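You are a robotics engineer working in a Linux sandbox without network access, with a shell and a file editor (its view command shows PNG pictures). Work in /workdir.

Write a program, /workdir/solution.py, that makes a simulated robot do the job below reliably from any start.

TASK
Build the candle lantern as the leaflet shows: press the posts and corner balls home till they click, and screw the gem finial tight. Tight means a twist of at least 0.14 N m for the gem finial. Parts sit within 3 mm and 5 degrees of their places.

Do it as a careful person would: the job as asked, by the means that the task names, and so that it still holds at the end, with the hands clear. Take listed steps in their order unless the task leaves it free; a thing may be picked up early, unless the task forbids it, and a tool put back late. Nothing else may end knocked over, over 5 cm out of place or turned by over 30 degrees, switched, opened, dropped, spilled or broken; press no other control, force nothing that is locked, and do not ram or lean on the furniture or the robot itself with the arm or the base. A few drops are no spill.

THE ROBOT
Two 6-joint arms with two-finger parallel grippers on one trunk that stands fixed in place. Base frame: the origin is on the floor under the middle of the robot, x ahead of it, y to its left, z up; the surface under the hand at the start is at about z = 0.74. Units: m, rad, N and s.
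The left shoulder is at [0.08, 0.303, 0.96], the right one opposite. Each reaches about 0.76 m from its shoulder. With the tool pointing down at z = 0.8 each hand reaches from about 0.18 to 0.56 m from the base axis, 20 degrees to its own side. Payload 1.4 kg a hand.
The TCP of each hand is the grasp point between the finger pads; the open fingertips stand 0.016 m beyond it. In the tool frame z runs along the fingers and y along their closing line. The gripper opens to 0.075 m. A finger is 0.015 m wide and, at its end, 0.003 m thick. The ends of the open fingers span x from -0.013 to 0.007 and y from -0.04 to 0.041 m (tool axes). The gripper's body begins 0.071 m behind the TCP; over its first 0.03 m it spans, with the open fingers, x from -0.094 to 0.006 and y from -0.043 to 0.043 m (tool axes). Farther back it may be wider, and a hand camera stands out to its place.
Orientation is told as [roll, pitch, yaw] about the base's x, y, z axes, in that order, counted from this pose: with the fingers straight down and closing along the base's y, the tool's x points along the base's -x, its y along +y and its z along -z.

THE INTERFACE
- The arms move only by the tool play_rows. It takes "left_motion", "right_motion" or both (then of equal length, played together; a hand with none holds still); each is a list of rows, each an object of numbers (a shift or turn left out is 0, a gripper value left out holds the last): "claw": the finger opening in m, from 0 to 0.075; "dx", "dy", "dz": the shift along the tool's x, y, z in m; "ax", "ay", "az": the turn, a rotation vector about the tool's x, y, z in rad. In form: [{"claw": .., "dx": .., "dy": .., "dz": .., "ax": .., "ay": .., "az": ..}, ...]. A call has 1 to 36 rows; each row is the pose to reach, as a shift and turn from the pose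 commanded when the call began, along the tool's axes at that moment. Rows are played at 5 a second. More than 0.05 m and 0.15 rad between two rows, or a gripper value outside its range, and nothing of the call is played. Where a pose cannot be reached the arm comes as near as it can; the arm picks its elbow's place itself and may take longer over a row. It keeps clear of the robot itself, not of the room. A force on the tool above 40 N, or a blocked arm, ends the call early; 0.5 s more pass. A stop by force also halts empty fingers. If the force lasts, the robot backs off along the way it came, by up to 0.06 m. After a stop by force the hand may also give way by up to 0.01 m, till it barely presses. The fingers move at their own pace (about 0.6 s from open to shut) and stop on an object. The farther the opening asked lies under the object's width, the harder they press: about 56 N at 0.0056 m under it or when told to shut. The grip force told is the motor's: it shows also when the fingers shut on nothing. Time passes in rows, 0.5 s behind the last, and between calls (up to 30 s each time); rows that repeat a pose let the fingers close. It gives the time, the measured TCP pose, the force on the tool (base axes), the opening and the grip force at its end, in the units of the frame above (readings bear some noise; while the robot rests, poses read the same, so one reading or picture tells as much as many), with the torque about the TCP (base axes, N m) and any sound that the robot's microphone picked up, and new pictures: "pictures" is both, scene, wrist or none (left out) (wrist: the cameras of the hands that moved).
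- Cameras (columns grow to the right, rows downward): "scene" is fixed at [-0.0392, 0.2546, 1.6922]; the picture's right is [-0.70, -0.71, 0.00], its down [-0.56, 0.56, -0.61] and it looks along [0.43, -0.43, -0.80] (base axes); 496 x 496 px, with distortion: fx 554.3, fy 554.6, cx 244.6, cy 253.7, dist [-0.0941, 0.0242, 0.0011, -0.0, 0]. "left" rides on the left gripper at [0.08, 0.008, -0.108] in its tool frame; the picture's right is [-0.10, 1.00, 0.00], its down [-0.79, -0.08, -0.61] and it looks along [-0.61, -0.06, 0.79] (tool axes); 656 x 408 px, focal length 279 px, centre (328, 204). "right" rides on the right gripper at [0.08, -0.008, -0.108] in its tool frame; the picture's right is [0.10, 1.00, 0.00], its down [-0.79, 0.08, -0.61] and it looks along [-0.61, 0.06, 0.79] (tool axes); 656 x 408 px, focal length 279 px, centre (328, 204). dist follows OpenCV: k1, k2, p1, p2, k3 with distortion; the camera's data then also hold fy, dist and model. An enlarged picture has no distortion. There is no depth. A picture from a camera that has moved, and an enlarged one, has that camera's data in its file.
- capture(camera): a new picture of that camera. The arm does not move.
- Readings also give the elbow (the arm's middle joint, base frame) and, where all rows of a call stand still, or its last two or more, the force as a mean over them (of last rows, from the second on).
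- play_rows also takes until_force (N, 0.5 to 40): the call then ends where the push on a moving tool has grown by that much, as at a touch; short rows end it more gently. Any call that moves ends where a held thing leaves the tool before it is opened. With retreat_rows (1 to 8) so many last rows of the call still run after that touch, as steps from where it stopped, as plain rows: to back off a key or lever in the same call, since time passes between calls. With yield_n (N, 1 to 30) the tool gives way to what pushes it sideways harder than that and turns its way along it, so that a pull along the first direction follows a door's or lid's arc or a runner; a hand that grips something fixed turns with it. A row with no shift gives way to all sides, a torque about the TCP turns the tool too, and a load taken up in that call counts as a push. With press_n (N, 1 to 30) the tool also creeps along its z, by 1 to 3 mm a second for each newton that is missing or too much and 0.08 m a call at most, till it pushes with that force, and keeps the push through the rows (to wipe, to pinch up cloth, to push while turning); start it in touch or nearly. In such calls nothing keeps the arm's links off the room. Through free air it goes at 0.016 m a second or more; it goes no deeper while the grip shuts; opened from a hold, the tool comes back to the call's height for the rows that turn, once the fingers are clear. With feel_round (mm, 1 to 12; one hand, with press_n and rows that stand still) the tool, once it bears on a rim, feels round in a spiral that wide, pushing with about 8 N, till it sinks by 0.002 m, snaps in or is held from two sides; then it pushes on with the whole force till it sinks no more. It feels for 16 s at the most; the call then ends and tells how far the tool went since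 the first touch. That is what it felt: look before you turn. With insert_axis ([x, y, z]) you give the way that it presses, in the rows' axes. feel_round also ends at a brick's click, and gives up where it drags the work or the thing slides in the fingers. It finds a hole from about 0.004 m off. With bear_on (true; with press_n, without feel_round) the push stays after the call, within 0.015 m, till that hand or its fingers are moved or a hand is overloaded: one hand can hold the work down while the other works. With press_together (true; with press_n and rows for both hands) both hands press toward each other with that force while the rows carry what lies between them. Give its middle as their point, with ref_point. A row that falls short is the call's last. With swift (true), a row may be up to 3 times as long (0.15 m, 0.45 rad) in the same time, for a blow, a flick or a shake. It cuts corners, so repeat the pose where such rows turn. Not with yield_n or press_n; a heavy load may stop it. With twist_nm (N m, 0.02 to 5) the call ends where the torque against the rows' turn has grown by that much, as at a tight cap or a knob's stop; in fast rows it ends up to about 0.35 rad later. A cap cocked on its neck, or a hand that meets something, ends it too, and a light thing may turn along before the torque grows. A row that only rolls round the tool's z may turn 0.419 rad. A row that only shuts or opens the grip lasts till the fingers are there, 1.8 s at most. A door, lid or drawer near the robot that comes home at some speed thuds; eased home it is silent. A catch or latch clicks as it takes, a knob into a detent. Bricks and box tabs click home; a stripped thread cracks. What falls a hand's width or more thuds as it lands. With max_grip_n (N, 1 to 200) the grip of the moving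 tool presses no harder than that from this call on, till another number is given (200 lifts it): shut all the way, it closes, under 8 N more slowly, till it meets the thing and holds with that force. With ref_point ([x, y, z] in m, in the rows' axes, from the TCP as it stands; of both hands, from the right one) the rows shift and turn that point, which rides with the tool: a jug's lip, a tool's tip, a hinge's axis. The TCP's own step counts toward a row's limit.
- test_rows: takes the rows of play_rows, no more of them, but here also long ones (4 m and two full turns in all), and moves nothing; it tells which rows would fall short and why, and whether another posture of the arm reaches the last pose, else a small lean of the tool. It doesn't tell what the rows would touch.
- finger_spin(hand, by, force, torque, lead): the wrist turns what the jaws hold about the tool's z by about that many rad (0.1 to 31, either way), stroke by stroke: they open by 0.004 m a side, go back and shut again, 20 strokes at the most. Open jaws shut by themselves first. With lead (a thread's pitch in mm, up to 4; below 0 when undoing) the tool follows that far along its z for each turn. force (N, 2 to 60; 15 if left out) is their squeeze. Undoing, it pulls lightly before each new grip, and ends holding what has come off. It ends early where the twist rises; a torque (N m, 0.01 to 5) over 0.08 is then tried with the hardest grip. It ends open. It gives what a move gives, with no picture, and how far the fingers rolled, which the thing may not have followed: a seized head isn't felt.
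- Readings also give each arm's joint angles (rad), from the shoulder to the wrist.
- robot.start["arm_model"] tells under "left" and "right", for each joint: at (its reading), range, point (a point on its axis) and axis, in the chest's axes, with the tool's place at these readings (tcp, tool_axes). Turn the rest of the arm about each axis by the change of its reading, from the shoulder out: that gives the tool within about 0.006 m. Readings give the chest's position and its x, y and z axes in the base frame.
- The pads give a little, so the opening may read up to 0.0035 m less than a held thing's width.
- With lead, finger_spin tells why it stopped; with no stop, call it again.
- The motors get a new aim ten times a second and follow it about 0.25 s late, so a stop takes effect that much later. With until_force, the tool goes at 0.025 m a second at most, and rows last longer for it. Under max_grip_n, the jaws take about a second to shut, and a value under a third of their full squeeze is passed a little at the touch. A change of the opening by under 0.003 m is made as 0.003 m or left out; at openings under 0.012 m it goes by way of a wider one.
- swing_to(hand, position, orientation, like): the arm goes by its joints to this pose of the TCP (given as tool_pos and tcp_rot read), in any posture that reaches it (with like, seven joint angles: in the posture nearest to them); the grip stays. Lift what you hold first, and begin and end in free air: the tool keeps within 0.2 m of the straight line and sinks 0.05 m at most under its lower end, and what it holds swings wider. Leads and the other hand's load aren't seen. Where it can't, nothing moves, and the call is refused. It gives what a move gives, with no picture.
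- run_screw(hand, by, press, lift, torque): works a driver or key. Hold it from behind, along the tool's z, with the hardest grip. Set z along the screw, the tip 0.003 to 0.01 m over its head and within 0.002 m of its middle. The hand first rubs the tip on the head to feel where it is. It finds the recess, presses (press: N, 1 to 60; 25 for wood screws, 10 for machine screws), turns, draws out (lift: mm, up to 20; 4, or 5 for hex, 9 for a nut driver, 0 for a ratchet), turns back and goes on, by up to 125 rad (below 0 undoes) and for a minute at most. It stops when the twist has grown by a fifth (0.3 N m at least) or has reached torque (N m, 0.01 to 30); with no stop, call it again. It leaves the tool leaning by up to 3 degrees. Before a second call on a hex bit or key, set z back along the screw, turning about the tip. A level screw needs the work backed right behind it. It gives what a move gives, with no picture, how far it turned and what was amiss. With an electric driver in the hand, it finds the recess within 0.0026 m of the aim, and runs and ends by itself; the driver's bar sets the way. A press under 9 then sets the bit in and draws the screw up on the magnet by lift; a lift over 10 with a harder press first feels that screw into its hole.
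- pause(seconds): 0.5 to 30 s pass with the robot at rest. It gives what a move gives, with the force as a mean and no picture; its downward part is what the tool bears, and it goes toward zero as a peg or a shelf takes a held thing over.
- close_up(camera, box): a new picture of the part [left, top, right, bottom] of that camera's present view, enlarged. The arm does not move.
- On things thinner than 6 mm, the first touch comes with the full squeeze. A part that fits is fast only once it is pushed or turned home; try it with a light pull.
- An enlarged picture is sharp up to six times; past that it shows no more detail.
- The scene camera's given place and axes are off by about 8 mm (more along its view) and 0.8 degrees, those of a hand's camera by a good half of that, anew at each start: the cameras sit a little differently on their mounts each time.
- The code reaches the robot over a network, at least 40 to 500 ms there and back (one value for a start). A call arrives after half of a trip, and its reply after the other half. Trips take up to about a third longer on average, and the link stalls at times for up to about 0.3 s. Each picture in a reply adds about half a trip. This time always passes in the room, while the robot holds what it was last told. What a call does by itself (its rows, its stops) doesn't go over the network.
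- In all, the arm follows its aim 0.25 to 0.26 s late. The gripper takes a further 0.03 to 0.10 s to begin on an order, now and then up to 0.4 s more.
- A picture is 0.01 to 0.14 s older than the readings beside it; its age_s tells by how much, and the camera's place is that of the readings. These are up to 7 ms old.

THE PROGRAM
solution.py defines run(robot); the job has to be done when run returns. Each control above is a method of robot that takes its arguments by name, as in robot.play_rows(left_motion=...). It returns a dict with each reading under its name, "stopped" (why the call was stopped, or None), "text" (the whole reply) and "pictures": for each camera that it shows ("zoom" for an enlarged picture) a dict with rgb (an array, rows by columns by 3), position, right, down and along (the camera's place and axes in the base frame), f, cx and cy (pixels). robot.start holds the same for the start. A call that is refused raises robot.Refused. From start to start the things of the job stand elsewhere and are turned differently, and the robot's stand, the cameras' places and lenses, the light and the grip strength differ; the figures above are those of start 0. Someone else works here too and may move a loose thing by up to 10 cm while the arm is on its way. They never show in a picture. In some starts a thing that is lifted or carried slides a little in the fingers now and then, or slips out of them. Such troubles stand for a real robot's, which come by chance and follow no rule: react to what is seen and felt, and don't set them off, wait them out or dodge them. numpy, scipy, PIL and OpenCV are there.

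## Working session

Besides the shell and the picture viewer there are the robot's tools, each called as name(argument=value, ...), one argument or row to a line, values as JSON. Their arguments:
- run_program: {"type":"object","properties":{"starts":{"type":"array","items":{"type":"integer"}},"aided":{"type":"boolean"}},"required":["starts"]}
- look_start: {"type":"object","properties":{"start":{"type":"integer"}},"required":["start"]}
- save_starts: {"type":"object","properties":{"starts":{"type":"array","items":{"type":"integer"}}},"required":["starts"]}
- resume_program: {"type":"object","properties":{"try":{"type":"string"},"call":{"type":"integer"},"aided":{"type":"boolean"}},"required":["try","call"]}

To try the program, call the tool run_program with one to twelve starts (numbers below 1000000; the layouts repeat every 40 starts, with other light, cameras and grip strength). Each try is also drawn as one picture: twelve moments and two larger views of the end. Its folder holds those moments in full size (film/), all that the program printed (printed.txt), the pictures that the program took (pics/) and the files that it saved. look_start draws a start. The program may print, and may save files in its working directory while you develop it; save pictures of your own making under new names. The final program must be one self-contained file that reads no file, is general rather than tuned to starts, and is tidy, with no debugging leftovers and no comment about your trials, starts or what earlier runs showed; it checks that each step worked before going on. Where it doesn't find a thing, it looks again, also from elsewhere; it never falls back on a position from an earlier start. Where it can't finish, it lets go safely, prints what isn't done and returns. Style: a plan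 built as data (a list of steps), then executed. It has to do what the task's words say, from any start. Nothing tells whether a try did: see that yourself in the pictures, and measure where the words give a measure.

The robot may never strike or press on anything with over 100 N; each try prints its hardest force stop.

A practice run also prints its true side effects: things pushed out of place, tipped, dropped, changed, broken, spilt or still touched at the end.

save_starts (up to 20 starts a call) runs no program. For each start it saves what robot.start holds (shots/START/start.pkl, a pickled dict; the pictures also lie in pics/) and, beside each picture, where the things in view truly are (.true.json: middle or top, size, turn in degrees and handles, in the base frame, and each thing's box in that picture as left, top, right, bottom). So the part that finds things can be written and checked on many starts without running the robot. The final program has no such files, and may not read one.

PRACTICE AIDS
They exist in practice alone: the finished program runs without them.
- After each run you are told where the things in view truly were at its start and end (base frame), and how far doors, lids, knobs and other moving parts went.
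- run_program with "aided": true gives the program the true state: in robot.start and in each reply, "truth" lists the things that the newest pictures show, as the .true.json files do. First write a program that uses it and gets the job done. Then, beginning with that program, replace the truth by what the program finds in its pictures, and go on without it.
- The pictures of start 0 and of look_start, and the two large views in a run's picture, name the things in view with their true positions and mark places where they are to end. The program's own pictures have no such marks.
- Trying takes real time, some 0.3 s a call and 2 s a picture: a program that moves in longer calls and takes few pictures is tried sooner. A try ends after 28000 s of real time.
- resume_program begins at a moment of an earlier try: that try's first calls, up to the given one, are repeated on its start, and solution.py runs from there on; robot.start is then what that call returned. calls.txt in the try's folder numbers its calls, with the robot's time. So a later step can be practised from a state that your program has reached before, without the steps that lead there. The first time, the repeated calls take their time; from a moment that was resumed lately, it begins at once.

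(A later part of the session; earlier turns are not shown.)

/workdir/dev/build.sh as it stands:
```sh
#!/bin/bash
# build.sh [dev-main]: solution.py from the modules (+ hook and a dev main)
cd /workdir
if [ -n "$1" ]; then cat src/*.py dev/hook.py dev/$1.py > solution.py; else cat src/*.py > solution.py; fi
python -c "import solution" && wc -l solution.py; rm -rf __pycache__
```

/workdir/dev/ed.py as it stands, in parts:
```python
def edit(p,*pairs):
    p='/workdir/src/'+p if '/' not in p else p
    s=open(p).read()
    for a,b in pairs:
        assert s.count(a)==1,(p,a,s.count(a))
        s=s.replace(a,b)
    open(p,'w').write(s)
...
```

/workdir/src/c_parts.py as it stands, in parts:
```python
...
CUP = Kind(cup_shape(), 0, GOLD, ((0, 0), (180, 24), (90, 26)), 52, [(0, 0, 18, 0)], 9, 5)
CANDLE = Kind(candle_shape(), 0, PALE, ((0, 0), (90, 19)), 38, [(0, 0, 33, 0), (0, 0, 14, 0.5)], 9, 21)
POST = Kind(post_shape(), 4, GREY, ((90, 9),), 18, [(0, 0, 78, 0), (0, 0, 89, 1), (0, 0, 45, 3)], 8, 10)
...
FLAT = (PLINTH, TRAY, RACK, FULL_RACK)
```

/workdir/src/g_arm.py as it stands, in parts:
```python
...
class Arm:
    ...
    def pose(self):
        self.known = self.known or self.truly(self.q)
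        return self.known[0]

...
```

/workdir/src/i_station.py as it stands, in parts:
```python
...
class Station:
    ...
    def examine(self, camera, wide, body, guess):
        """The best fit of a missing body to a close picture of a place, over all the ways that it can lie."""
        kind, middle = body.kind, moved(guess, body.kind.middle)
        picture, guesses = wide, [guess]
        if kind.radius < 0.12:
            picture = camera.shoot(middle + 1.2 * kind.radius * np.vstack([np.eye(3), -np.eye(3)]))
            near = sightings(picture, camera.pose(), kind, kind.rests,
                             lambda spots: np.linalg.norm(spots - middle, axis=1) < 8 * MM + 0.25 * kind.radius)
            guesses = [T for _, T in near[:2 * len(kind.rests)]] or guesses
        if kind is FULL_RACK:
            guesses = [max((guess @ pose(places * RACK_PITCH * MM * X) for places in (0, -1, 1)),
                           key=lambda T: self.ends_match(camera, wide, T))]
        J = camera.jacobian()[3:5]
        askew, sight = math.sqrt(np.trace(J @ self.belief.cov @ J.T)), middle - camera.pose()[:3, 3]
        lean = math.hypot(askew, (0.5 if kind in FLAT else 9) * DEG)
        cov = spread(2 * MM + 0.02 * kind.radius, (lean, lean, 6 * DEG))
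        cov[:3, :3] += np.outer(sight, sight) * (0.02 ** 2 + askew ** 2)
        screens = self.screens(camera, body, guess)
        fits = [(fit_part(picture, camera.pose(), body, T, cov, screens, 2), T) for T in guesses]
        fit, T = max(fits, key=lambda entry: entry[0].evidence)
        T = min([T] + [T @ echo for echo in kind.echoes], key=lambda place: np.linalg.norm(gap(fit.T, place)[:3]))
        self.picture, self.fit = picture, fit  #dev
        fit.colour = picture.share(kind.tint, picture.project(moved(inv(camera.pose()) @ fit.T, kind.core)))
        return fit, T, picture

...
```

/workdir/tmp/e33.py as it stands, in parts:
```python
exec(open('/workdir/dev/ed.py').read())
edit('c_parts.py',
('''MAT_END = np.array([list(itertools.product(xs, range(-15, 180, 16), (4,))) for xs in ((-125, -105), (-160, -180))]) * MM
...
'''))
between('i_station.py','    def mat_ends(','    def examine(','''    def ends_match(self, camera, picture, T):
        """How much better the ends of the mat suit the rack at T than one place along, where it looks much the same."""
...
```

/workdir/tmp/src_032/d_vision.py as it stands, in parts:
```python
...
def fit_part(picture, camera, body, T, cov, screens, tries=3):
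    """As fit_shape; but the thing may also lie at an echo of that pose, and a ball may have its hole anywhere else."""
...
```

```bash
cd /workdir; sed -n 291,530p src/k_skills.py
```

```text
        facing = part.pose()[:3, 1] if part.kind.deep else unit(arm.pose()[:3, 1] * (1, 1, 0))
        for T in lookouts(rooms, viewer, points, facing, (arm.shape, arm.pose()), self.rng):
            if viewer.reaches([T]):
                self.travel(viewer, T, None if viewer.opening < 20 * MM else 14 * MM)
                self.aim = arm.chain, arm.pose()
                if arm.reaches([fitting.tool(entry / 2), fitting.tool(-4 * MM)]):
                    fitting.viewers.append(viewer)
                    return True
        self.park(viewer)
        return False

    def survey(self, fitting):
        """Looks how the held part stands to its seat; tells whether the seat is still there."""
        mate, seen = fitting.mate, []
        self.check_hold(fitting.arm)
        for viewer in fitting.viewers:
            seen.append(self.look(viewer, [mate], *([guide] for guide in fitting.guides))[mate])
            if viewer is not fitting.arm:
                self.check_hold(fitting.arm, viewer)
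        return any(seen) or False not in seen

    def line_up(self, fitting, step, aside):
        """Brings the part just over its seat, by eye."""
        arm, within = fitting.arm, 0.7 * step.within / MM
        for attempt in range(4):
            there = self.survey(fitting)
            if not (there and fitting.doubt() < DOUBT) and self.watch(fitting):
                there = self.survey(fitting)
            if not there:
                arm.glide(raised(arm.pose(), 0.02))
                self.lose(fitting.mate.root())
            miss = fitting.miss() - np.r_[aside, step.kind.entry, 0, 0, 0]
            log("ALIGN", miss / U, "doubt %.2f" % (fitting.doubt() / MM))
            if fitting.doubt() > 2 * DOUBT:
                raise Trouble(f"no camera shows the seat for the {fitting.part.name}")
            if np.linalg.norm(miss[:2]) > 20 * MM:
                raise Trouble(f"the seat for the {fitting.part.name} has moved")
            if attempt and np.linalg.norm(miss[:2]) < step.within and np.linalg.norm(miss[3:]) < 1.2 * DEG:
                return
            self.steer(arm, fitting.tool(step.kind.entry + 6 * MM, aside), fitting.point(), (within, within, 4), 5 * MM, 9 * MM)
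        if np.linalg.norm(fitting.miss()[3:]) > 3 * DEG or np.linalg.norm(fitting.miss()[:2] - aside) > 3 * step.within:
            raise Trouble(f"the arm does not bring the {fitting.part.name} into line with its seat")

    def insert(self, fitting, step):
        """Takes the part into the mouth of its seat, trying a little aside where it stands on the rim."""
        entry = step.kind.entry
        for attempt in range(7):
            aside = turn(UP * 2.4 * attempt)[:2, 0] * min(max(attempt - 2, 0), 3) * 0.6 * MM
            if step.kind.deep or attempt == 2:
                self.watch(fitting)
            self.line_up(fitting, step, aside)
            if self.lower(fitting, max(entry - 9 * MM, -2 * MM), aside) < max(entry - 3.5 * MM, entry / 2):
                return
            self.survey(fitting)
            fitting.arm.glide(fitting.tool(entry + 12 * MM), 5 * MM)
        raise Trouble(f"the {fitting.part.name} does not go in")

    def set_in(self, fitting, step):
        """Takes the part all the way down, and presses it home if it is one that clicks."""
        arm, kind = fitting.arm, step.kind
        for height in (0.6 * kind.entry, 0.2 * kind.entry, -2 * MM, -2 * MM) if kind.deep else (-2 * MM,):
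            if fitting.miss()[2] > max(height, 0) + 2 * MM:
                if kind.deep:
                    self.survey(fitting)
                self.lower(fitting, height, fitting.miss()[:2] * (not kind.deep))
        for force in step.pushes:
            if not arm.clicked and fitting.miss()[2] < 6 * MM and force * arm.give(fitting.point()) < 0.06:
                arm.press(force, fitting.point())
                log("PUSHED", force, fitting.miss() / U, arm.clicked)
        self.survey(fitting)
        log("IN", fitting.miss() / U)
        if not arm.clicked and fitting.miss()[2] > (kind.entry / 4 if kind.deep else 4.8 * MM if step.pushes else 2.8 * MM):
            fitting.part.loosen(spread(0, 8 * DEG) if kind is BALL else fitting.part.play)
            raise Trouble(f"the {fitting.part.name} does not go home")
        if kind is FINIAL:
            arm.swivel(-FIRST_TURN, 0.1, self.bearing, fitting.point(), TWIST)
            fitting.seat = fitting.seat @ yawed(fitting.miss()[5])

    def release(self, fitting, fast):
        """Lets the part go and looks whether it sits in its seat, unless it is fast there."""
        arm, part, mate = fitting.arm, fitting.part, fitting.mate
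        self.let_go(arm)
        part.put(mate, fitting.seat, IN_SEAT if fast else spread(1.2 * MM, 1.5 * DEG), IN_SEAT)
        mate.root().loosen(0.1 * ON_TABLE)
        seen = [self.look(viewer, [mate], [part])[part] for viewer in fitting.viewers]
        log("SEATED", seen, fitting.miss() / U)
        if not any(seen) and not fast:
            self.lose(part)
        if not fast and (np.linalg.norm(fitting.miss()[:3]) > 4.5 * MM or tilt_of(inv(fitting.seat) @ part.T) > 7 * DEG):
            raise Trouble(f"the {part.name} does not sit in its seat")
        part.expect(mate, fitting.seat, [0.5 * MM] * 3 + [DEG, DEG, 1 if part.kind is FINIAL else DEG])

    def fit_in(self, step, mate, seat):
        """One move towards getting a part into a seat; tells whether it is in."""
        kind, there = step.kind, mate.pose() @ seat
        arm = self.holder()
        if not arm:
            loose = [body for body in self.located() if body.kind is kind and body not in self.seated.values()]
            self.fetch([body for body in loose if body.parent is mate] or loose, there)
            return False
        self.check_hold(arm)
        costs = place_costs(self.room(), arm, kind, there @ kind.turns, inv(arm.held.T)[None])[:, 0]
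        log("PLACE costs", np.sort(costs)[:3])
        if costs.min() > REGRASP + 3 and self.regrasp(arm, there, costs.min()):
            return False
        if kind is BALL and self.unsure(arm.held):
            self.inspect(arm)
            log("INSPECT", arm.held.T[:3, 2])
            return False
        guides = [body for body in self.located() if body.parent is mate and body.kind is step.guide
                  and np.linalg.norm((body.T - seat)[:2, 3]) < 0.08]
        fittings = [Fitting(arm, mate, seat @ T, guides) for T in kind.turns]
        choice = self.choose([Choice(cost, arm, [fitting.tool(kind.entry + HOVER), fitting.tool(0)], fitting)
                              for cost, fitting in zip(costs, fittings)])
        if not choice:
            self.regrasp(arm, there, NEVER)
            raise Trouble(f"the {fittings[0].part.name} cannot be brought to its seat as it was held")
        fitting = choice.details
        self.travel(arm, choice.tools[0])
        arm.clicked = False
        try:
            self.insert(fitting, step)
            self.set_in(fitting, step)
        except (Trouble, self.robot.Refused):
            if not (arm.held and arm.clicked):
                arm.glide(raised(arm.pose(), max(0, choice.tools[0][2, 3] - arm.pose()[2, 3])), 6 * MM)
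                raise
        if arm.clicked:
            self.clicked.add(fitting.part)
        self.release(fitting, fitting.part in self.clicked or kind.deep and fitting.miss()[2] < 5 * MM)
        self.seated[step.name] = fitting.part
        return True

    def press_home(self, step):
        """Presses with the fingertips on a part that sits in its seat, till it clicks."""
        part = self.seated[step.name]
        top = UP * part.kind.corners[:, 2].max()
        choice = self.choose([choice for arm in self.arms for choice in pokes(self.room(), arm, moved(part.pose(), top))])
        if not choice:
            raise Trouble(f"no hand can press on the {part.name}")
        arm, tool = choice.arm, pose(R=choice.tools[1][:3, :3]) @ pose(-FINGERTIP)
        self.travel(arm, choice.tools[0], TIPS)
        for height in (16 * MM, 5 * MM):
            if self.look(arm, [part.parent], [part])[part] is False:
                del self.seated[step.name]
                self.lose(part)
            self.steer(arm, pose(moved(part.pose(), top) + UP * height) @ tool, FINGERTIP, (0.8, 0.8, 4), 5 * MM, 9 * MM)
        arm.clicked = False
        arm.glide(pose(moved(part.pose(), top) - UP * 3 * MM) @ tool, 4 * MM, touching=True)
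        for force in step.pushes[1:]:
            if not arm.clicked:
                arm.press(force, FINGERTIP)
                log("POKED", force, (moved(arm.pose(), FINGERTIP) - moved(part.pose(), top)) / MM, arm.clicked)
        arm.glide(raised(arm.pose(), 0.03), 6 * MM)
        arm.grip(14 * MM)
        if not arm.clicked:
            del self.seated[step.name]
            raise Trouble(f"the {part.name} does not click")
        self.clicked.add(part)

    def assemble(self, step):
        """One move towards having a part in its seat, and clicked home if it is one that clicks."""
        if step.name not in self.seated:
            self.fit_in(step, self.bodies[step.mate], step.seat)
        elif step.pushes:
            self.press_home(step)
        return step.name in self.seated and (not step.pushes or self.seated[step.name] in self.clicked)

    def tighten(self, step):
        """One stroke on the finial; tells whether it is down on the roof and tight."""
        finial, roof = self.bodies["finial"], self.bodies[step.mate]
        if finial.parent is not roof:
            self.seated = {name: part for name, part in self.seated.items() if part is not finial}
            self.fit_in(step, roof, raised(step.seat, THREAD))
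            return False
        room = self.room(without=[finial])
        choice = self.choose([choice for arm in self.arms for choice in strokes(room, arm, finial)])
        if not choice:
            raise Trouble("no hand can turn the finial")
        grasp, angle = choice.details
        self.close(choice.arm, finial, self.approach(choice.arm, finial, grasp, GAPE))
        fitting = Fitting(choice.arm, roof, step.seat)
        tight = self.turn_down(fitting, angle)
        fitting.seat = raised(step.seat, np.clip(fitting.miss()[2], 0, THREAD)) @ yawed(fitting.miss()[5])
        self.release(fitting, True)
        return tight

    def turn_down(self, fitting, angle):
        """Turns the held finial. Near the end it goes in short pieces, and bears harder if the lantern goes along.
        It is tight when it is down, has met the twist, and meets it again as soon as it is turned on."""
        arm, roof = fitting.arm, fitting.mate
        while angle > 20 * DEG:
            free = (fitting.miss()[2] - 0.9 * MM) / PITCH * 2 * math.pi
            piece, before = min(angle, max(free, 45 * DEG)), roof.pose()
            met, turned = arm.swivel(-piece, 0.12 if free > piece / 2 else 0.06, self.bearing, fitting.point(), TWIST)
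            self.plinth.loosen(spread(0, (0, 0, 4 * DEG)))
            self.look(arm, [fitting.part], [roof])
            log("TURNED", met, turned / DEG, fitting.miss() / U, "roof %.1f" % (gap(roof.pose(), before)[5] / DEG), arm.clicked)
            angle += turned
            again, self.resisted = self.resisted, met
            if met and again and abs(turned) < 15 * DEG:
                return fitting.miss()[2] < 1.2 * MM
            if gap(roof.pose(), before)[5] < -6 * DEG:
                self.bearing = min(self.bearing + 6, 22)
        return False

    def work_place(self):
        """The place for the plinth at which upright hands reach over the whole lantern with most ease."""
        here = pose(self.plinth.pose()[:3, 3] * (1, 1, 0) + TABLE * UP, yawed(yaw_of(self.plinth.pose()))[:3, :3])
        moves = np.array([(0, 0, 0)] + list(itertools.product(np.arange(0.31, 0.46, 0.01) - here[0, 3],
                                                              np.arange(-0.1, 0.101, 0.01), np.arange(-2, 3) * 12 * DEG)))
        places = np.array([nudged(here, np.r_[x, y, 0, 0, 0, yaw]) for x, y, yaw in moves])
        foot = np.array(list(itertools.product(*[np.linspace(-0.07, 0.07, 8)] * 2, (0,))))
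        ground = self.room(without=[self.plinth]).heights(foot @ places[:, :3, :3].transpose(0, 2, 1) + places[:, None, :3, 3])
        overhang = self.front - (foot @ places[:, 0, :3].T + places[:, 0, 3]).min(0)
        costs = np.where((ground[..., 4].max(1) > TABLE + MM) | (overhang > 0), NEVER, 5 + 25 * np.linalg.norm(moves * (1, 1, 0.1), axis=1))
        costs[0] = 0
        costs += 12 * (places[:, 0, 0] < math.cos(38 * DEG))
        for kind, seat in HIGH_SEATS:
            tools = places[:, None] @ raised(seat, kind.entry + HOVER) @ kind.turns @ tool_pose((0, 0, kind.top))
            source = next(body for body in self.located() if body.kind is kind).pose()[:3, 3]
            costs += np.min([np.minimum(0.012 / np.maximum(arm.chain.solve(tools)[1].max(1), 0.001) ** 2, 25)
                             + 3 * (np.linalg.norm((source - arm.chain.base)[:2]) > 0.47) for arm in self.arms], axis=0)
        log("WORK PLACE", moves[costs.argmin()], "cost %.1f, staying %.1f" % (costs.min(), costs[0]))
        return places[costs.argmin()] if costs.argmin() else None

    def bring_near(self, step):
        """Moves the plinth only if the hands would not reach well over it where it stands."""
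        arm = self.holder()
        if arm:
            return self.put_down(arm, self.ways_down(arm, self.targets))
        target = self.work_place()
        if target is not None:
            self.targets = [(target, 0), (self.plinth.pose(), 30)]
            self.fetch([self.plinth], target)
        return target is None
```

```bash
cd /workdir; cat > tmp/e1.py <<'EOF'
exec(open('/workdir/dev/ed.py').read())
edit('c_parts.py',("PALE, ((0, 0), (90, 19)), 38","PALE, ((0, 0), (90, 19), (21, 3)), 38"))
edit('i_station.py',("""        T = min([T] + [T @ echo for echo in kind.echoes]""","""        if kind not in FLAT and 0.35 < fit.support < 0.7:
            fit, T = max((fit, T), (fit_part(picture, camera.pose(), body, fit.T, cov, screens, 2), fit.T),
                         key=lambda entry: entry[0].evidence)
        T = min([T] + [T @ echo for echo in kind.echoes]"""))
EOF
python tmp/e1.py; cat src/d_vision.py; cat dev/off.py
```

```text
# ---------------------------------------------------------------------------
# Pictures and the fitting of shapes to them
# ---------------------------------------------------------------------------

DIRECTIONS = 12
GLARE = 238


class Lens:
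    """A camera's pinhole data and its place as the robot reads it."""

    def __init__(self, data):
        self.height, self.width = np.shape(data["rgb"])[:2]
        self.f, self.centre = float(data["f"]), np.float32([data["cx"], data["cy"]]) - 0.5
        axes = np.array([data["right"], data["down"], data["along"]]).T
        self.read_pose = pose(data["position"], Rotation.from_matrix(axes).as_matrix())

    def project(self, points):
        return points[..., :2] / np.maximum(points[..., 2:], 1e-3) * self.f + self.centre

    def rays(self, pixels):
        flat = (np.asarray(pixels, float) - self.centre) / self.f
        return unit(np.concatenate([flat, np.ones(flat.shape[:-1] + (1,))], -1))

    def shows(self, points, border=3):
        u, v = np.moveaxis(self.project(points), -1, 0)
        return ((points[..., 2] > 0.03) & (u > border) & (v > border)
                & (u < self.width - 1 - border) & (v < self.height - 1 - border))


class Picture(Lens):
    """One picture with the edge maps derived from it."""

    def __init__(self, data, level=160.0):
        super().__init__(data)
        self.level = level
        self.rgb = np.asarray(data["rgb"], np.float32)
        self.soft = cv2.GaussianBlur(self.rgb, (0, 0), 0.8)
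        wide = cv2.GaussianBlur(self.rgb, (0, 0), 1.2)
        self.slopes = [cv2.Sobel(wide, cv2.CV_32F, 1 - k, k) / 8 for k in (0, 1)]
        steepness = np.sqrt((self.slopes[0] ** 2 + self.slopes[1] ** 2).mean(2))
        self.floor = float(np.clip(2.2 * np.median(steepness), 1.5, 4.0))
        self.maps = {}

    def sample(self, pixels):
        pixels = np.asarray(pixels, np.float32)
        return cv2.remap(self.soft, pixels.reshape(len(pixels), -1, 2), None, cv2.INTER_LINEAR,
                         borderMode=cv2.BORDER_REPLICATE).reshape(pixels.shape[:-1] + (3,))

    def share(self, tint, pixels):
        """The share of the pixels (last axis but one) that have this tint."""
        if tint not in self.maps:
            red, _, blue = np.moveaxis(self.soft, 2, 0)
            warmth, light = (red - blue) / (red + blue + 10), self.soft.mean(2) / self.level
            self.maps[tint] = (warmth > tint[0]) & (warmth < tint[1]) & (light > tint[2]) & (light < tint[3])
        u, v = np.moveaxis(np.rint(pixels).astype(np.int32), -1, 0)
        inside = (u >= 0) & (v >= 0) & (u < self.width) & (v < self.height)
        return (self.maps[tint].take(v * self.width + u, mode="clip") & inside).sum(-1) / np.maximum(inside.sum(-1), 1)

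    def edge_maps(self, slack):
        """Per direction, how well an edge within about slack pixels stands out from its surroundings."""
        if 0 not in self.maps:
            xx, yy, xy = ((a * b).mean(2) for a, b in ((self.slopes[0],) * 2, (self.slopes[1],) * 2, self.slopes))
            root = np.sqrt((xx - yy) ** 2 + 4 * xy ** 2)
            strength = root / (root + self.floor ** 2)
            angle = np.arctan2(2 * xy, xx - yy)
            self.maps[0] = np.array([strength * np.maximum(np.cos(angle - 2 * math.pi * k / DIRECTIONS), 0) ** 4
                                     for k in range(DIRECTIONS)], np.float32)
        if slack not in self.maps:
            disc = cv2.getStructuringElement(cv2.MORPH_ELLIPSE, (2 * (slack // 2) + 1,) * 2)
            near = [cv2.GaussianBlur(cv2.dilate(m, disc), (0, 0), 0.5 * slack) for m in self.maps[0]]
            self.maps[slack] = np.array([m - 0.5 * cv2.blur(m, (8 * slack + 15,) * 2) for m in near])
        return self.maps[slack]

    def edge_score(self, slack, pixels, directions):
        u, v = np.rint(pixels[..., 0]).astype(np.int32), np.rint(pixels[..., 1]).astype(np.int32)
        inside = (u >= 0) & (v >= 0) & (u < self.width) & (v < self.height)
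        index = (directions * self.height + v) * self.width + u
        return self.edge_maps(slack).take(index, mode="clip") * inside


def direction_bins(normals):
    return np.rint(np.arctan2(normals[..., 1], normals[..., 0]) * DIRECTIONS / math.pi).astype(np.int32) % DIRECTIONS


class Outline:
    """The edges of a shape at pose T that a camera can see, as they would lie in a picture."""

    def __init__(self, picture, camera, shape, T, screens=(), limit=500):
        self.picture = picture
        eye, to_camera = camera[:3, 3], inv(camera)
        own_eye = moved(inv(T), eye)
        points, tangents, weights, dark = shape.edges(own_eye)
        self.whole = weights.sum()
        keep = np.flatnonzero(picture.shows(moved(to_camera @ T, points), 5))
        keep = keep[~shape.hides(own_eye, points[keep])]
        for screen, place, margin in screens:
            keep = keep[~screen.hides(moved(inv(place), eye), moved(inv(place) @ T, points[keep]), margin)]
        self.seen = weights[keep].sum()
        everywhere = picture.project(moved(to_camera @ T, points[keep])).astype(np.float32)
        if len(keep) > limit:
            keep = keep[np.linspace(0, len(keep) - 1, limit).astype(int)]
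        self.points, self.weights, self.dark = points[keep], weights[keep], dark[keep]
        world = moved(T, self.points)
        c = moved(to_camera, world)
        self.pixels = picture.project(c)
        lens = np.zeros((len(c), 2, 3))
        lens[:, 0, 0] = lens[:, 1, 1] = 1
        lens[:, :, 2] = -c[:, :2] / c[:, 2:]
        self.scale = picture.f / c[:, 2]
        lens = lens * self.scale[:, None, None] @ to_camera[:3, :3]
        self.flow = np.concatenate([lens, np.cross((world - T[:3, 3])[:, None], lens)], 2)
        along = np.einsum("nij,nj->ni", lens, tangents[keep] @ T[:3, :3].T)
        self.weights = self.weights * np.clip(1.5 * np.linalg.norm(along, axis=1) / self.scale, 0, 1)
        self.along = unit(along)
        self.normals = self.along[:, ::-1] * [1, -1]
        self.jacobian = np.einsum("ni,nij->nj", self.normals, self.flow)
        aside, ahead = (np.abs(np.float32(way) @ everywhere.T - np.float32((way * self.pixels).sum(1))[:, None])
                        for way in (self.normals, self.along))
        crowded = ((aside > 0.6) & (aside < 3) & (ahead < 0.5 * shape.spacing * MM * self.scale[:, None])).any(1)
        self.weights = self.weights * np.where(crowded, 0.25, 1)

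    def candidates(self, reach):
        """Offsets and strengths of the picture's edges on a line across each point, and whether glare hides them."""
        steps = np.arange(-reach - 2, reach + 3.0)
        pixels = (self.pixels[:, None, None] + steps[:, None, None] * self.normals[:, None, None]
                  + np.array([-2.0, 0, 2])[:, None] * self.along[:, None, None])
        colours = self.picture.sample(pixels)
        across = (colours[:, 2:] - colours[:, :-2]).mean(2) / 2
        lengthwise = (colours[:, 1:-1, 2] - colours[:, 1:-1, 0]) / 4
        steep = np.sqrt((across ** 2).mean(2))
        left, mid, right = steep[:, :-2], steep[:, 1:-1], steep[:, 2:]
        offsets = steps[2:-2] + np.clip(0.5 * (left - right) / np.minimum(left - 2 * mid + right, -1e-6), -0.5, 0.5)
        strength = mid ** 2 / (mid ** 2 + self.picture.floor ** 2 + 6 * (lengthwise[:, 1:-1] ** 2).mean(2))
        wrong_side = self.dark[:, None] * across[:, 1:-1].sum(2) > 0
        strength = strength * ((mid > left) & (mid >= right)) * np.where(wrong_side, 0.15, 1)
        glare = colours[:, np.abs(steps) < 4].min((1, 2, 3)) > GLARE
        return offsets, strength * (0.6 + 0.4 * mid / (mid.max(1, keepdims=True) + 1e-6)), glare


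class Fit:
    """A fitted pose; info is what the pictures alone tell about it, around the point T nudged by pull."""

    def __init__(self, T, info=None, pull=None, support=0.0, seen=0.0, length=0.0, surprise=0.0):
        self.T, self.info, self.pull, self.support, self.seen, self.length = T, info, pull, support, seen, length
        self.score = support - 0.004 * surprise
        self.evidence = length * (self.score - 0.4)


def rough_steps(outlines, cov, wanted):
    """The few most promising steps from the outlines' pose, by a coarse-to-fine random search."""
    flow = np.concatenate([o.flow for o in outlines])
    values, vectors = np.linalg.eigh(cov)
    root = vectors * np.sqrt(np.maximum(values, 0))
    _, travel, axes = np.linalg.svd((flow @ root).reshape(-1, 6) / math.sqrt(len(flow)), full_matrices=False)
    root = root @ axes.T
    slack = 2
    while np.prod(np.maximum(2.2 * travel / slack, 1)) > 3000:
        slack *= 2
    rng = np.random.default_rng(0)
    cells = np.prod(np.maximum(2.2 * travel / slack, 1))
    draws = rng.normal(size=(int(200 + 3 * cells), 6)) * np.where(travel > slack / 3, 1.25, 0)
    draws[0] = 0
    while True:
        score = 0
        for o in outlines:
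            shifts = (draws @ (o.flow @ root).reshape(-1, 6).T).astype(np.float32).reshape(len(draws), -1, 2)
            score = score + o.picture.edge_score(slack, o.pixels + shifts, direction_bins(o.normals)) @ o.weights
        score = score / sum(o.weights.sum() for o in outlines) - 0.004 * (draws ** 2).sum(1)
        draws, best = draws[np.argsort(-score)], []
        while len(draws) and len(best) < (wanted if slack == 1 else 12):
            best.append(draws[0])
            draws = draws[np.linalg.norm((draws - draws[0]) * travel, axis=1) > max(2.5, slack)]
        if slack == 1:
            return [root @ z for z in best]
        jitter = rng.normal(size=(150, 1, 6)) * np.minimum(0.45 * slack / np.maximum(travel, 1e-9), 0.8)
        jitter[0] = 0
        draws, slack = (np.array(best) + jitter).reshape(-1, 6), slack // 2


def refine(pictures, camera, shape, start, prior, cov, screens):
    """Pulls the shape's edges onto the pictures' edges, from a start within a few pixels."""
    T, stiffness = start, np.linalg.inv(cov)
    for widths in ((2.0, 1.6, 1.3, 1.0), (1.0, 0.8, 0.8, 0.8)):
        outlines = [o for o in (Outline(p, camera, shape, T, screens) for p in pictures) if len(o.points) > 3]
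        if not outlines:
            return Fit(T)
        offsets, strength, glare = (np.concatenate(part) for part in zip(*(o.candidates(6) for o in outlines)))
        jacobian, weights, scale = (np.concatenate([getattr(o, name) for o in outlines])
                                    for name in ("jacobian", "weights", "scale"))
        variance = (0.4 ** 2 + (0.08 * MM * scale) ** 2) * max(4, weights.sum() / 30)
        step, away = np.zeros(6), gap(T, prior)
        for width in widths:
            misfit = offsets - (jacobian @ step)[:, None]
            match = strength * np.exp(-0.5 * misfit ** 2 / (width ** 2 + (0.1 * MM * scale[:, None]) ** 2))
            share = match / (match.sum(1, keepdims=True) + 0.15)
            trust = weights * share.sum(1) / variance
            target = (share * offsets).sum(1) / np.maximum(share.sum(1), 1e-9)
            info, pull = jacobian.T * trust @ jacobian, jacobian.T @ (trust * target)
            step = np.linalg.solve(info + stiffness, pull - stiffness @ away)
        T = nudged(T, step)
    telling = weights * np.where(glare, 0.2, 1)
    length, away = sum(o.seen for o in outlines), gap(T, prior)
    return Fit(T, info, pull - info @ step, telling @ match.max(1) / telling.sum(), min(1.0, length / outlines[0].whole),
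               length * telling.sum() / weights.sum(), away @ stiffness @ away)


def fit_shape(pictures, camera, shape, T, cov, screens=(), tries=3):
    """The pose near T (covariance cov) at which the shape explains the pictures best."""
    outlines = [o for o in (Outline(p, camera, shape, T, screens, 200) for p in pictures) if len(o.points) > 3]
    if not outlines:
        return Fit(T)
    fits = [refine(pictures, camera, shape, nudged(T, step), T, cov, screens)
            for step in rough_steps(outlines, cov, tries)]
    return max(fits, key=lambda fit: fit.score)


def sightings(picture, camera, kind, rests, allowed):
    """(score, pose) of the best places on the table at which the picture shows such a thing, for each way to lie."""
    eye, axes = camera[:3, 3], camera[:3, :3]
    size = kind.radius * picture.f / (1.15 * (eye[2] - TABLE))
    slack = int(np.clip(2 ** round(math.log2(size / 9)), 1, 8))
    floor = TABLE + (0 if kind in FLAT else MAT / 2)
    pixels = np.mgrid[0:picture.width:slack, 0:picture.height:slack].reshape(2, -1).T
    rays, tiles = picture.rays(pixels) @ axes.T, np.floor(pixels / (0.4 * picture.f)) @ [1, 100]
    found = []
    for number, rest in enumerate(rests):
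        spots = eye + rays * (floor + moved(rest, kind.middle)[2] - eye[2]) / np.minimum(rays[:, 2:], -0.05)
        usable = allowed(spots)
        for tile in np.unique(tiles[usable]):
            here = spots[usable & (tiles == tile)]
            shifts = np.float32((here - here.mean(0)) @ axes)[:, None]
            for yaw in kind.yaws(rest, 1.3 * slack / min(size, 90)):
                T = pose(here.mean(0), (yawed(yaw) @ rest)[:3, :3]) @ pose(-kind.middle)
                score = placings(picture, inv(camera) @ T, kind, shifts, slack)
                for _ in range(3):
                    best = score.argmax()
                    found.append((score[best], number, pose(here[best] - here.mean(0)) @ T))
                    score[np.linalg.norm(here - here[best], axis=1) < 0.7 * kind.radius] = 0
    kept = []
    for score, number, T in sorted(found, key=lambda entry: -entry[0])[:300]:
        middle = moved(T, kind.middle)
        if score > 0 and all(number != n or np.linalg.norm(middle - m) > 0.7 * kind.radius for _, _, n, m in kept):
            kept.append((score, T, number, middle))
    return [entry[:2] for entry in kept]


def placings(picture, view, kind, shifts, slack):
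    """How well edges and colour match a thing at this pose in the camera's frame, for each of the shifts."""
    core, score = np.float32(moved(view, kind.core)), np.zeros(len(shifts))
    likely = picture.share(kind.tint, picture.project(core[::4] + shifts)) > 0.3
    if likely.any():
        eye = inv(view)[:3, 3]
        points, tangents, weights, _ = kind.shape.edges(eye)
        marks = np.searchsorted(np.cumsum(weights), (np.arange(60) + 0.5) / 60 * weights.sum())
        marks = marks[~kind.shape.hides(eye, points[marks])]
        seen = np.float32(moved(view, points[marks]))
        along = picture.project(seen + MM * tangents[marks] @ view[:3, :3].T) - picture.project(seen)
        edges = picture.edge_score(slack, picture.project(seen + shifts[likely]), direction_bins(along[:, ::-1] * [1, -1]))
        colour = picture.share(kind.tint, picture.project(core + shifts[likely]))
        score[likely] = (edges.mean(1) + 0.1) * np.minimum(1.25 * colour, 1)
    return score


def ball_attitudes(picture, camera, T):
    """The two likeliest poses of a ball at T that turn its hole towards the camera, if any do."""
    view = inv(camera) @ T
    steps = np.arange(3000) + 0.5
    ways = np.c_[np.cos(2.4 * steps), np.sin(2.4 * steps), 1 - steps / 1500]
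    ways[:, :2] *= np.sqrt(1 - ways[:, 2:] ** 2)
    ways = ways[ways @ unit(view[:3, 3]) < -0.25]
    first = unit(np.cross(ways, (0.6, 0.8, 0)))
    angles = np.linspace(0, 2 * math.pi, 20, endpoint=False)[:, None, None]
    ring = (np.cos(angles) * first + np.sin(angles) * np.cross(ways, first)).transpose(1, 0, 2)
    hole, lip, flat, rim = (picture.project(view[:3, 3] + (8 * ways[:, None] + radius * ring) * MM)
                            for radius in (2, 3.7, 6.2, 8.26))
    slack = 4 if picture.f / view[2, 3] > 3 / MM else 2
    edges = sum(picture.edge_score(slack, circle, direction_bins(
        (np.roll(circle, 1, 1) - np.roll(circle, -1, 1))[..., ::-1] * [1, -1])).mean(1) for circle in (lip, rim)) / 2
    inside, around = (picture.sample(circle).mean(2) for circle in (hole, flat))
    contrast = np.abs(around.mean(1) - inside.mean(1)) / (around.mean(1) + inside.mean(1) + 10)
    score, found = edges + np.minimum(contrast, 0.25) - around.std(1) / around.mean(1), []
    while len(found) < 2 and score.max() > 0.35:
        way = ways[score.argmax()]
        swing = Rotation.align_vectors([-camera[:3, :3] @ way], [T[:3, 2]])[0]
        found.append(pose(T[:3, 3], swing.as_matrix() @ T[:3, :3]))
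        score[ways @ way > 0.97] = 0
    return found


def hole_score(picture, camera, holed, blank):
    """How well the edges of a ball's hole show, less the unevenness of the flat around it."""
    ring = np.array([(r * math.cos(a), r * math.sin(a), -8) for r in (5.2, 6.2, 7.2) for a in np.arange(24) * 15 * DEG])
    flat = picture.sample(picture.project(moved(inv(camera) @ holed.T, ring * MM))).mean(1)
    gain = (holed.support * holed.length - blank.support * blank.length) / max(holed.length - blank.length, 20)
    return gain - 1.5 * min(flat.std() / flat.mean(), 0.15)


def fit_part(picture, camera, body, T, cov, screens, tries=3):
    """As fit_shape; but the thing may also lie at an echo of that pose, and a ball may have its hole anywhere else."""
    fit = blank = fit_shape([picture], camera, body.shape, T, cov, screens, tries)
    if body.kind and fit.support < 0.8:
        echoes = [fit_shape([picture], camera, body.shape, fit.T @ echo, spread(3 * MM, 0.7 * DEG), screens, 2)
                  for echo in body.kind.echoes]
        fit = max([fit] + [echo for echo in echoes if echo.support > fit.support + 0.1], key=lambda entry: entry.evidence)
    if body.kind is not BALL or fit.seen < 0.3:
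        return fit
    sight, options = unit(camera[:3, 3] - T[:3, 3]), []
    if sight @ T[:3, 2] < -0.2:
        swing = Rotation.align_vectors([UP if sight[2] > 0.4 else sight], [T[:3, 2]])[0].as_matrix()
        blank = fit_shape([picture], camera, body.shape, pose(T[:3, 3], swing @ T[:3, :3]), cov, screens, tries)
        hidden = fit.length < blank.length + 20
        options.append((0.25 if hidden else hole_score(picture, camera, fit, blank) + 0.12, fit))
    for there in ball_attitudes(picture, camera, max(fit, blank, key=lambda entry: entry.evidence).T):
        holed = fit_shape([picture], camera, body.shape, there, spread(0.5 * MM, 4 * DEG), screens, 1)
        options.append((hole_score(picture, camera, holed, blank), holed))
    return max(options + [(0.24, blank)], key=lambda option: option[0])[1]
# offline loader with checkpoints
import os,pickle,glob,json,time
os.chdir('/workdir/tmp')
for f in sorted(glob.glob('/workdir/src/*.py'))+['/workdir/dev/hook.py']:exec(compile(open(f).read(),f,'exec'))
def ck(run,start,n=None):
    fs=sorted(glob.glob('/workdir/runs/%03d_start%d/ck*.pkl'%(run,start)))
    f=fs[-1] if n is None else [x for x in fs if int(x[-8:-4])==n][0]
    return restore(None,f)
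def runpic(run,name):
    f=glob.glob('/workdir/runs/%03d_*%s/pics/%s*.json'%(run[0],'start%d'%run[1],name))
    f=[x for x in f if 'true' not in x][0];d=json.load(open(f));d['rgb']=cv2.imread(f[:-5]+'.png')[:,:,::-1];return d
def callpic(run,start,n):
    d='/workdir/runs/%03d_start%d/'%(run,start)
    calls=[l.split() for l in open(d+'calls.txt') if l[0].isdigit()]
    ns=[int(c[0]) for c in calls if c[3] in('capture','close_up')]
    fs=sorted((f for f in glob.glob(d+'pics/*.png') if not os.path.basename(f).startswith('000')),key=lambda f:int(os.path.basename(f).split('_')[0]))
    f=fs[ns.index(n)-len(ns)];j=json.load(open(f[:-4]+'.json'));j['rgb']=cv2.imread(f)[:,:,::-1];return j
```

```bash
cd /workdir; dev/build.sh m2
```

```text
2600 solution.py
```

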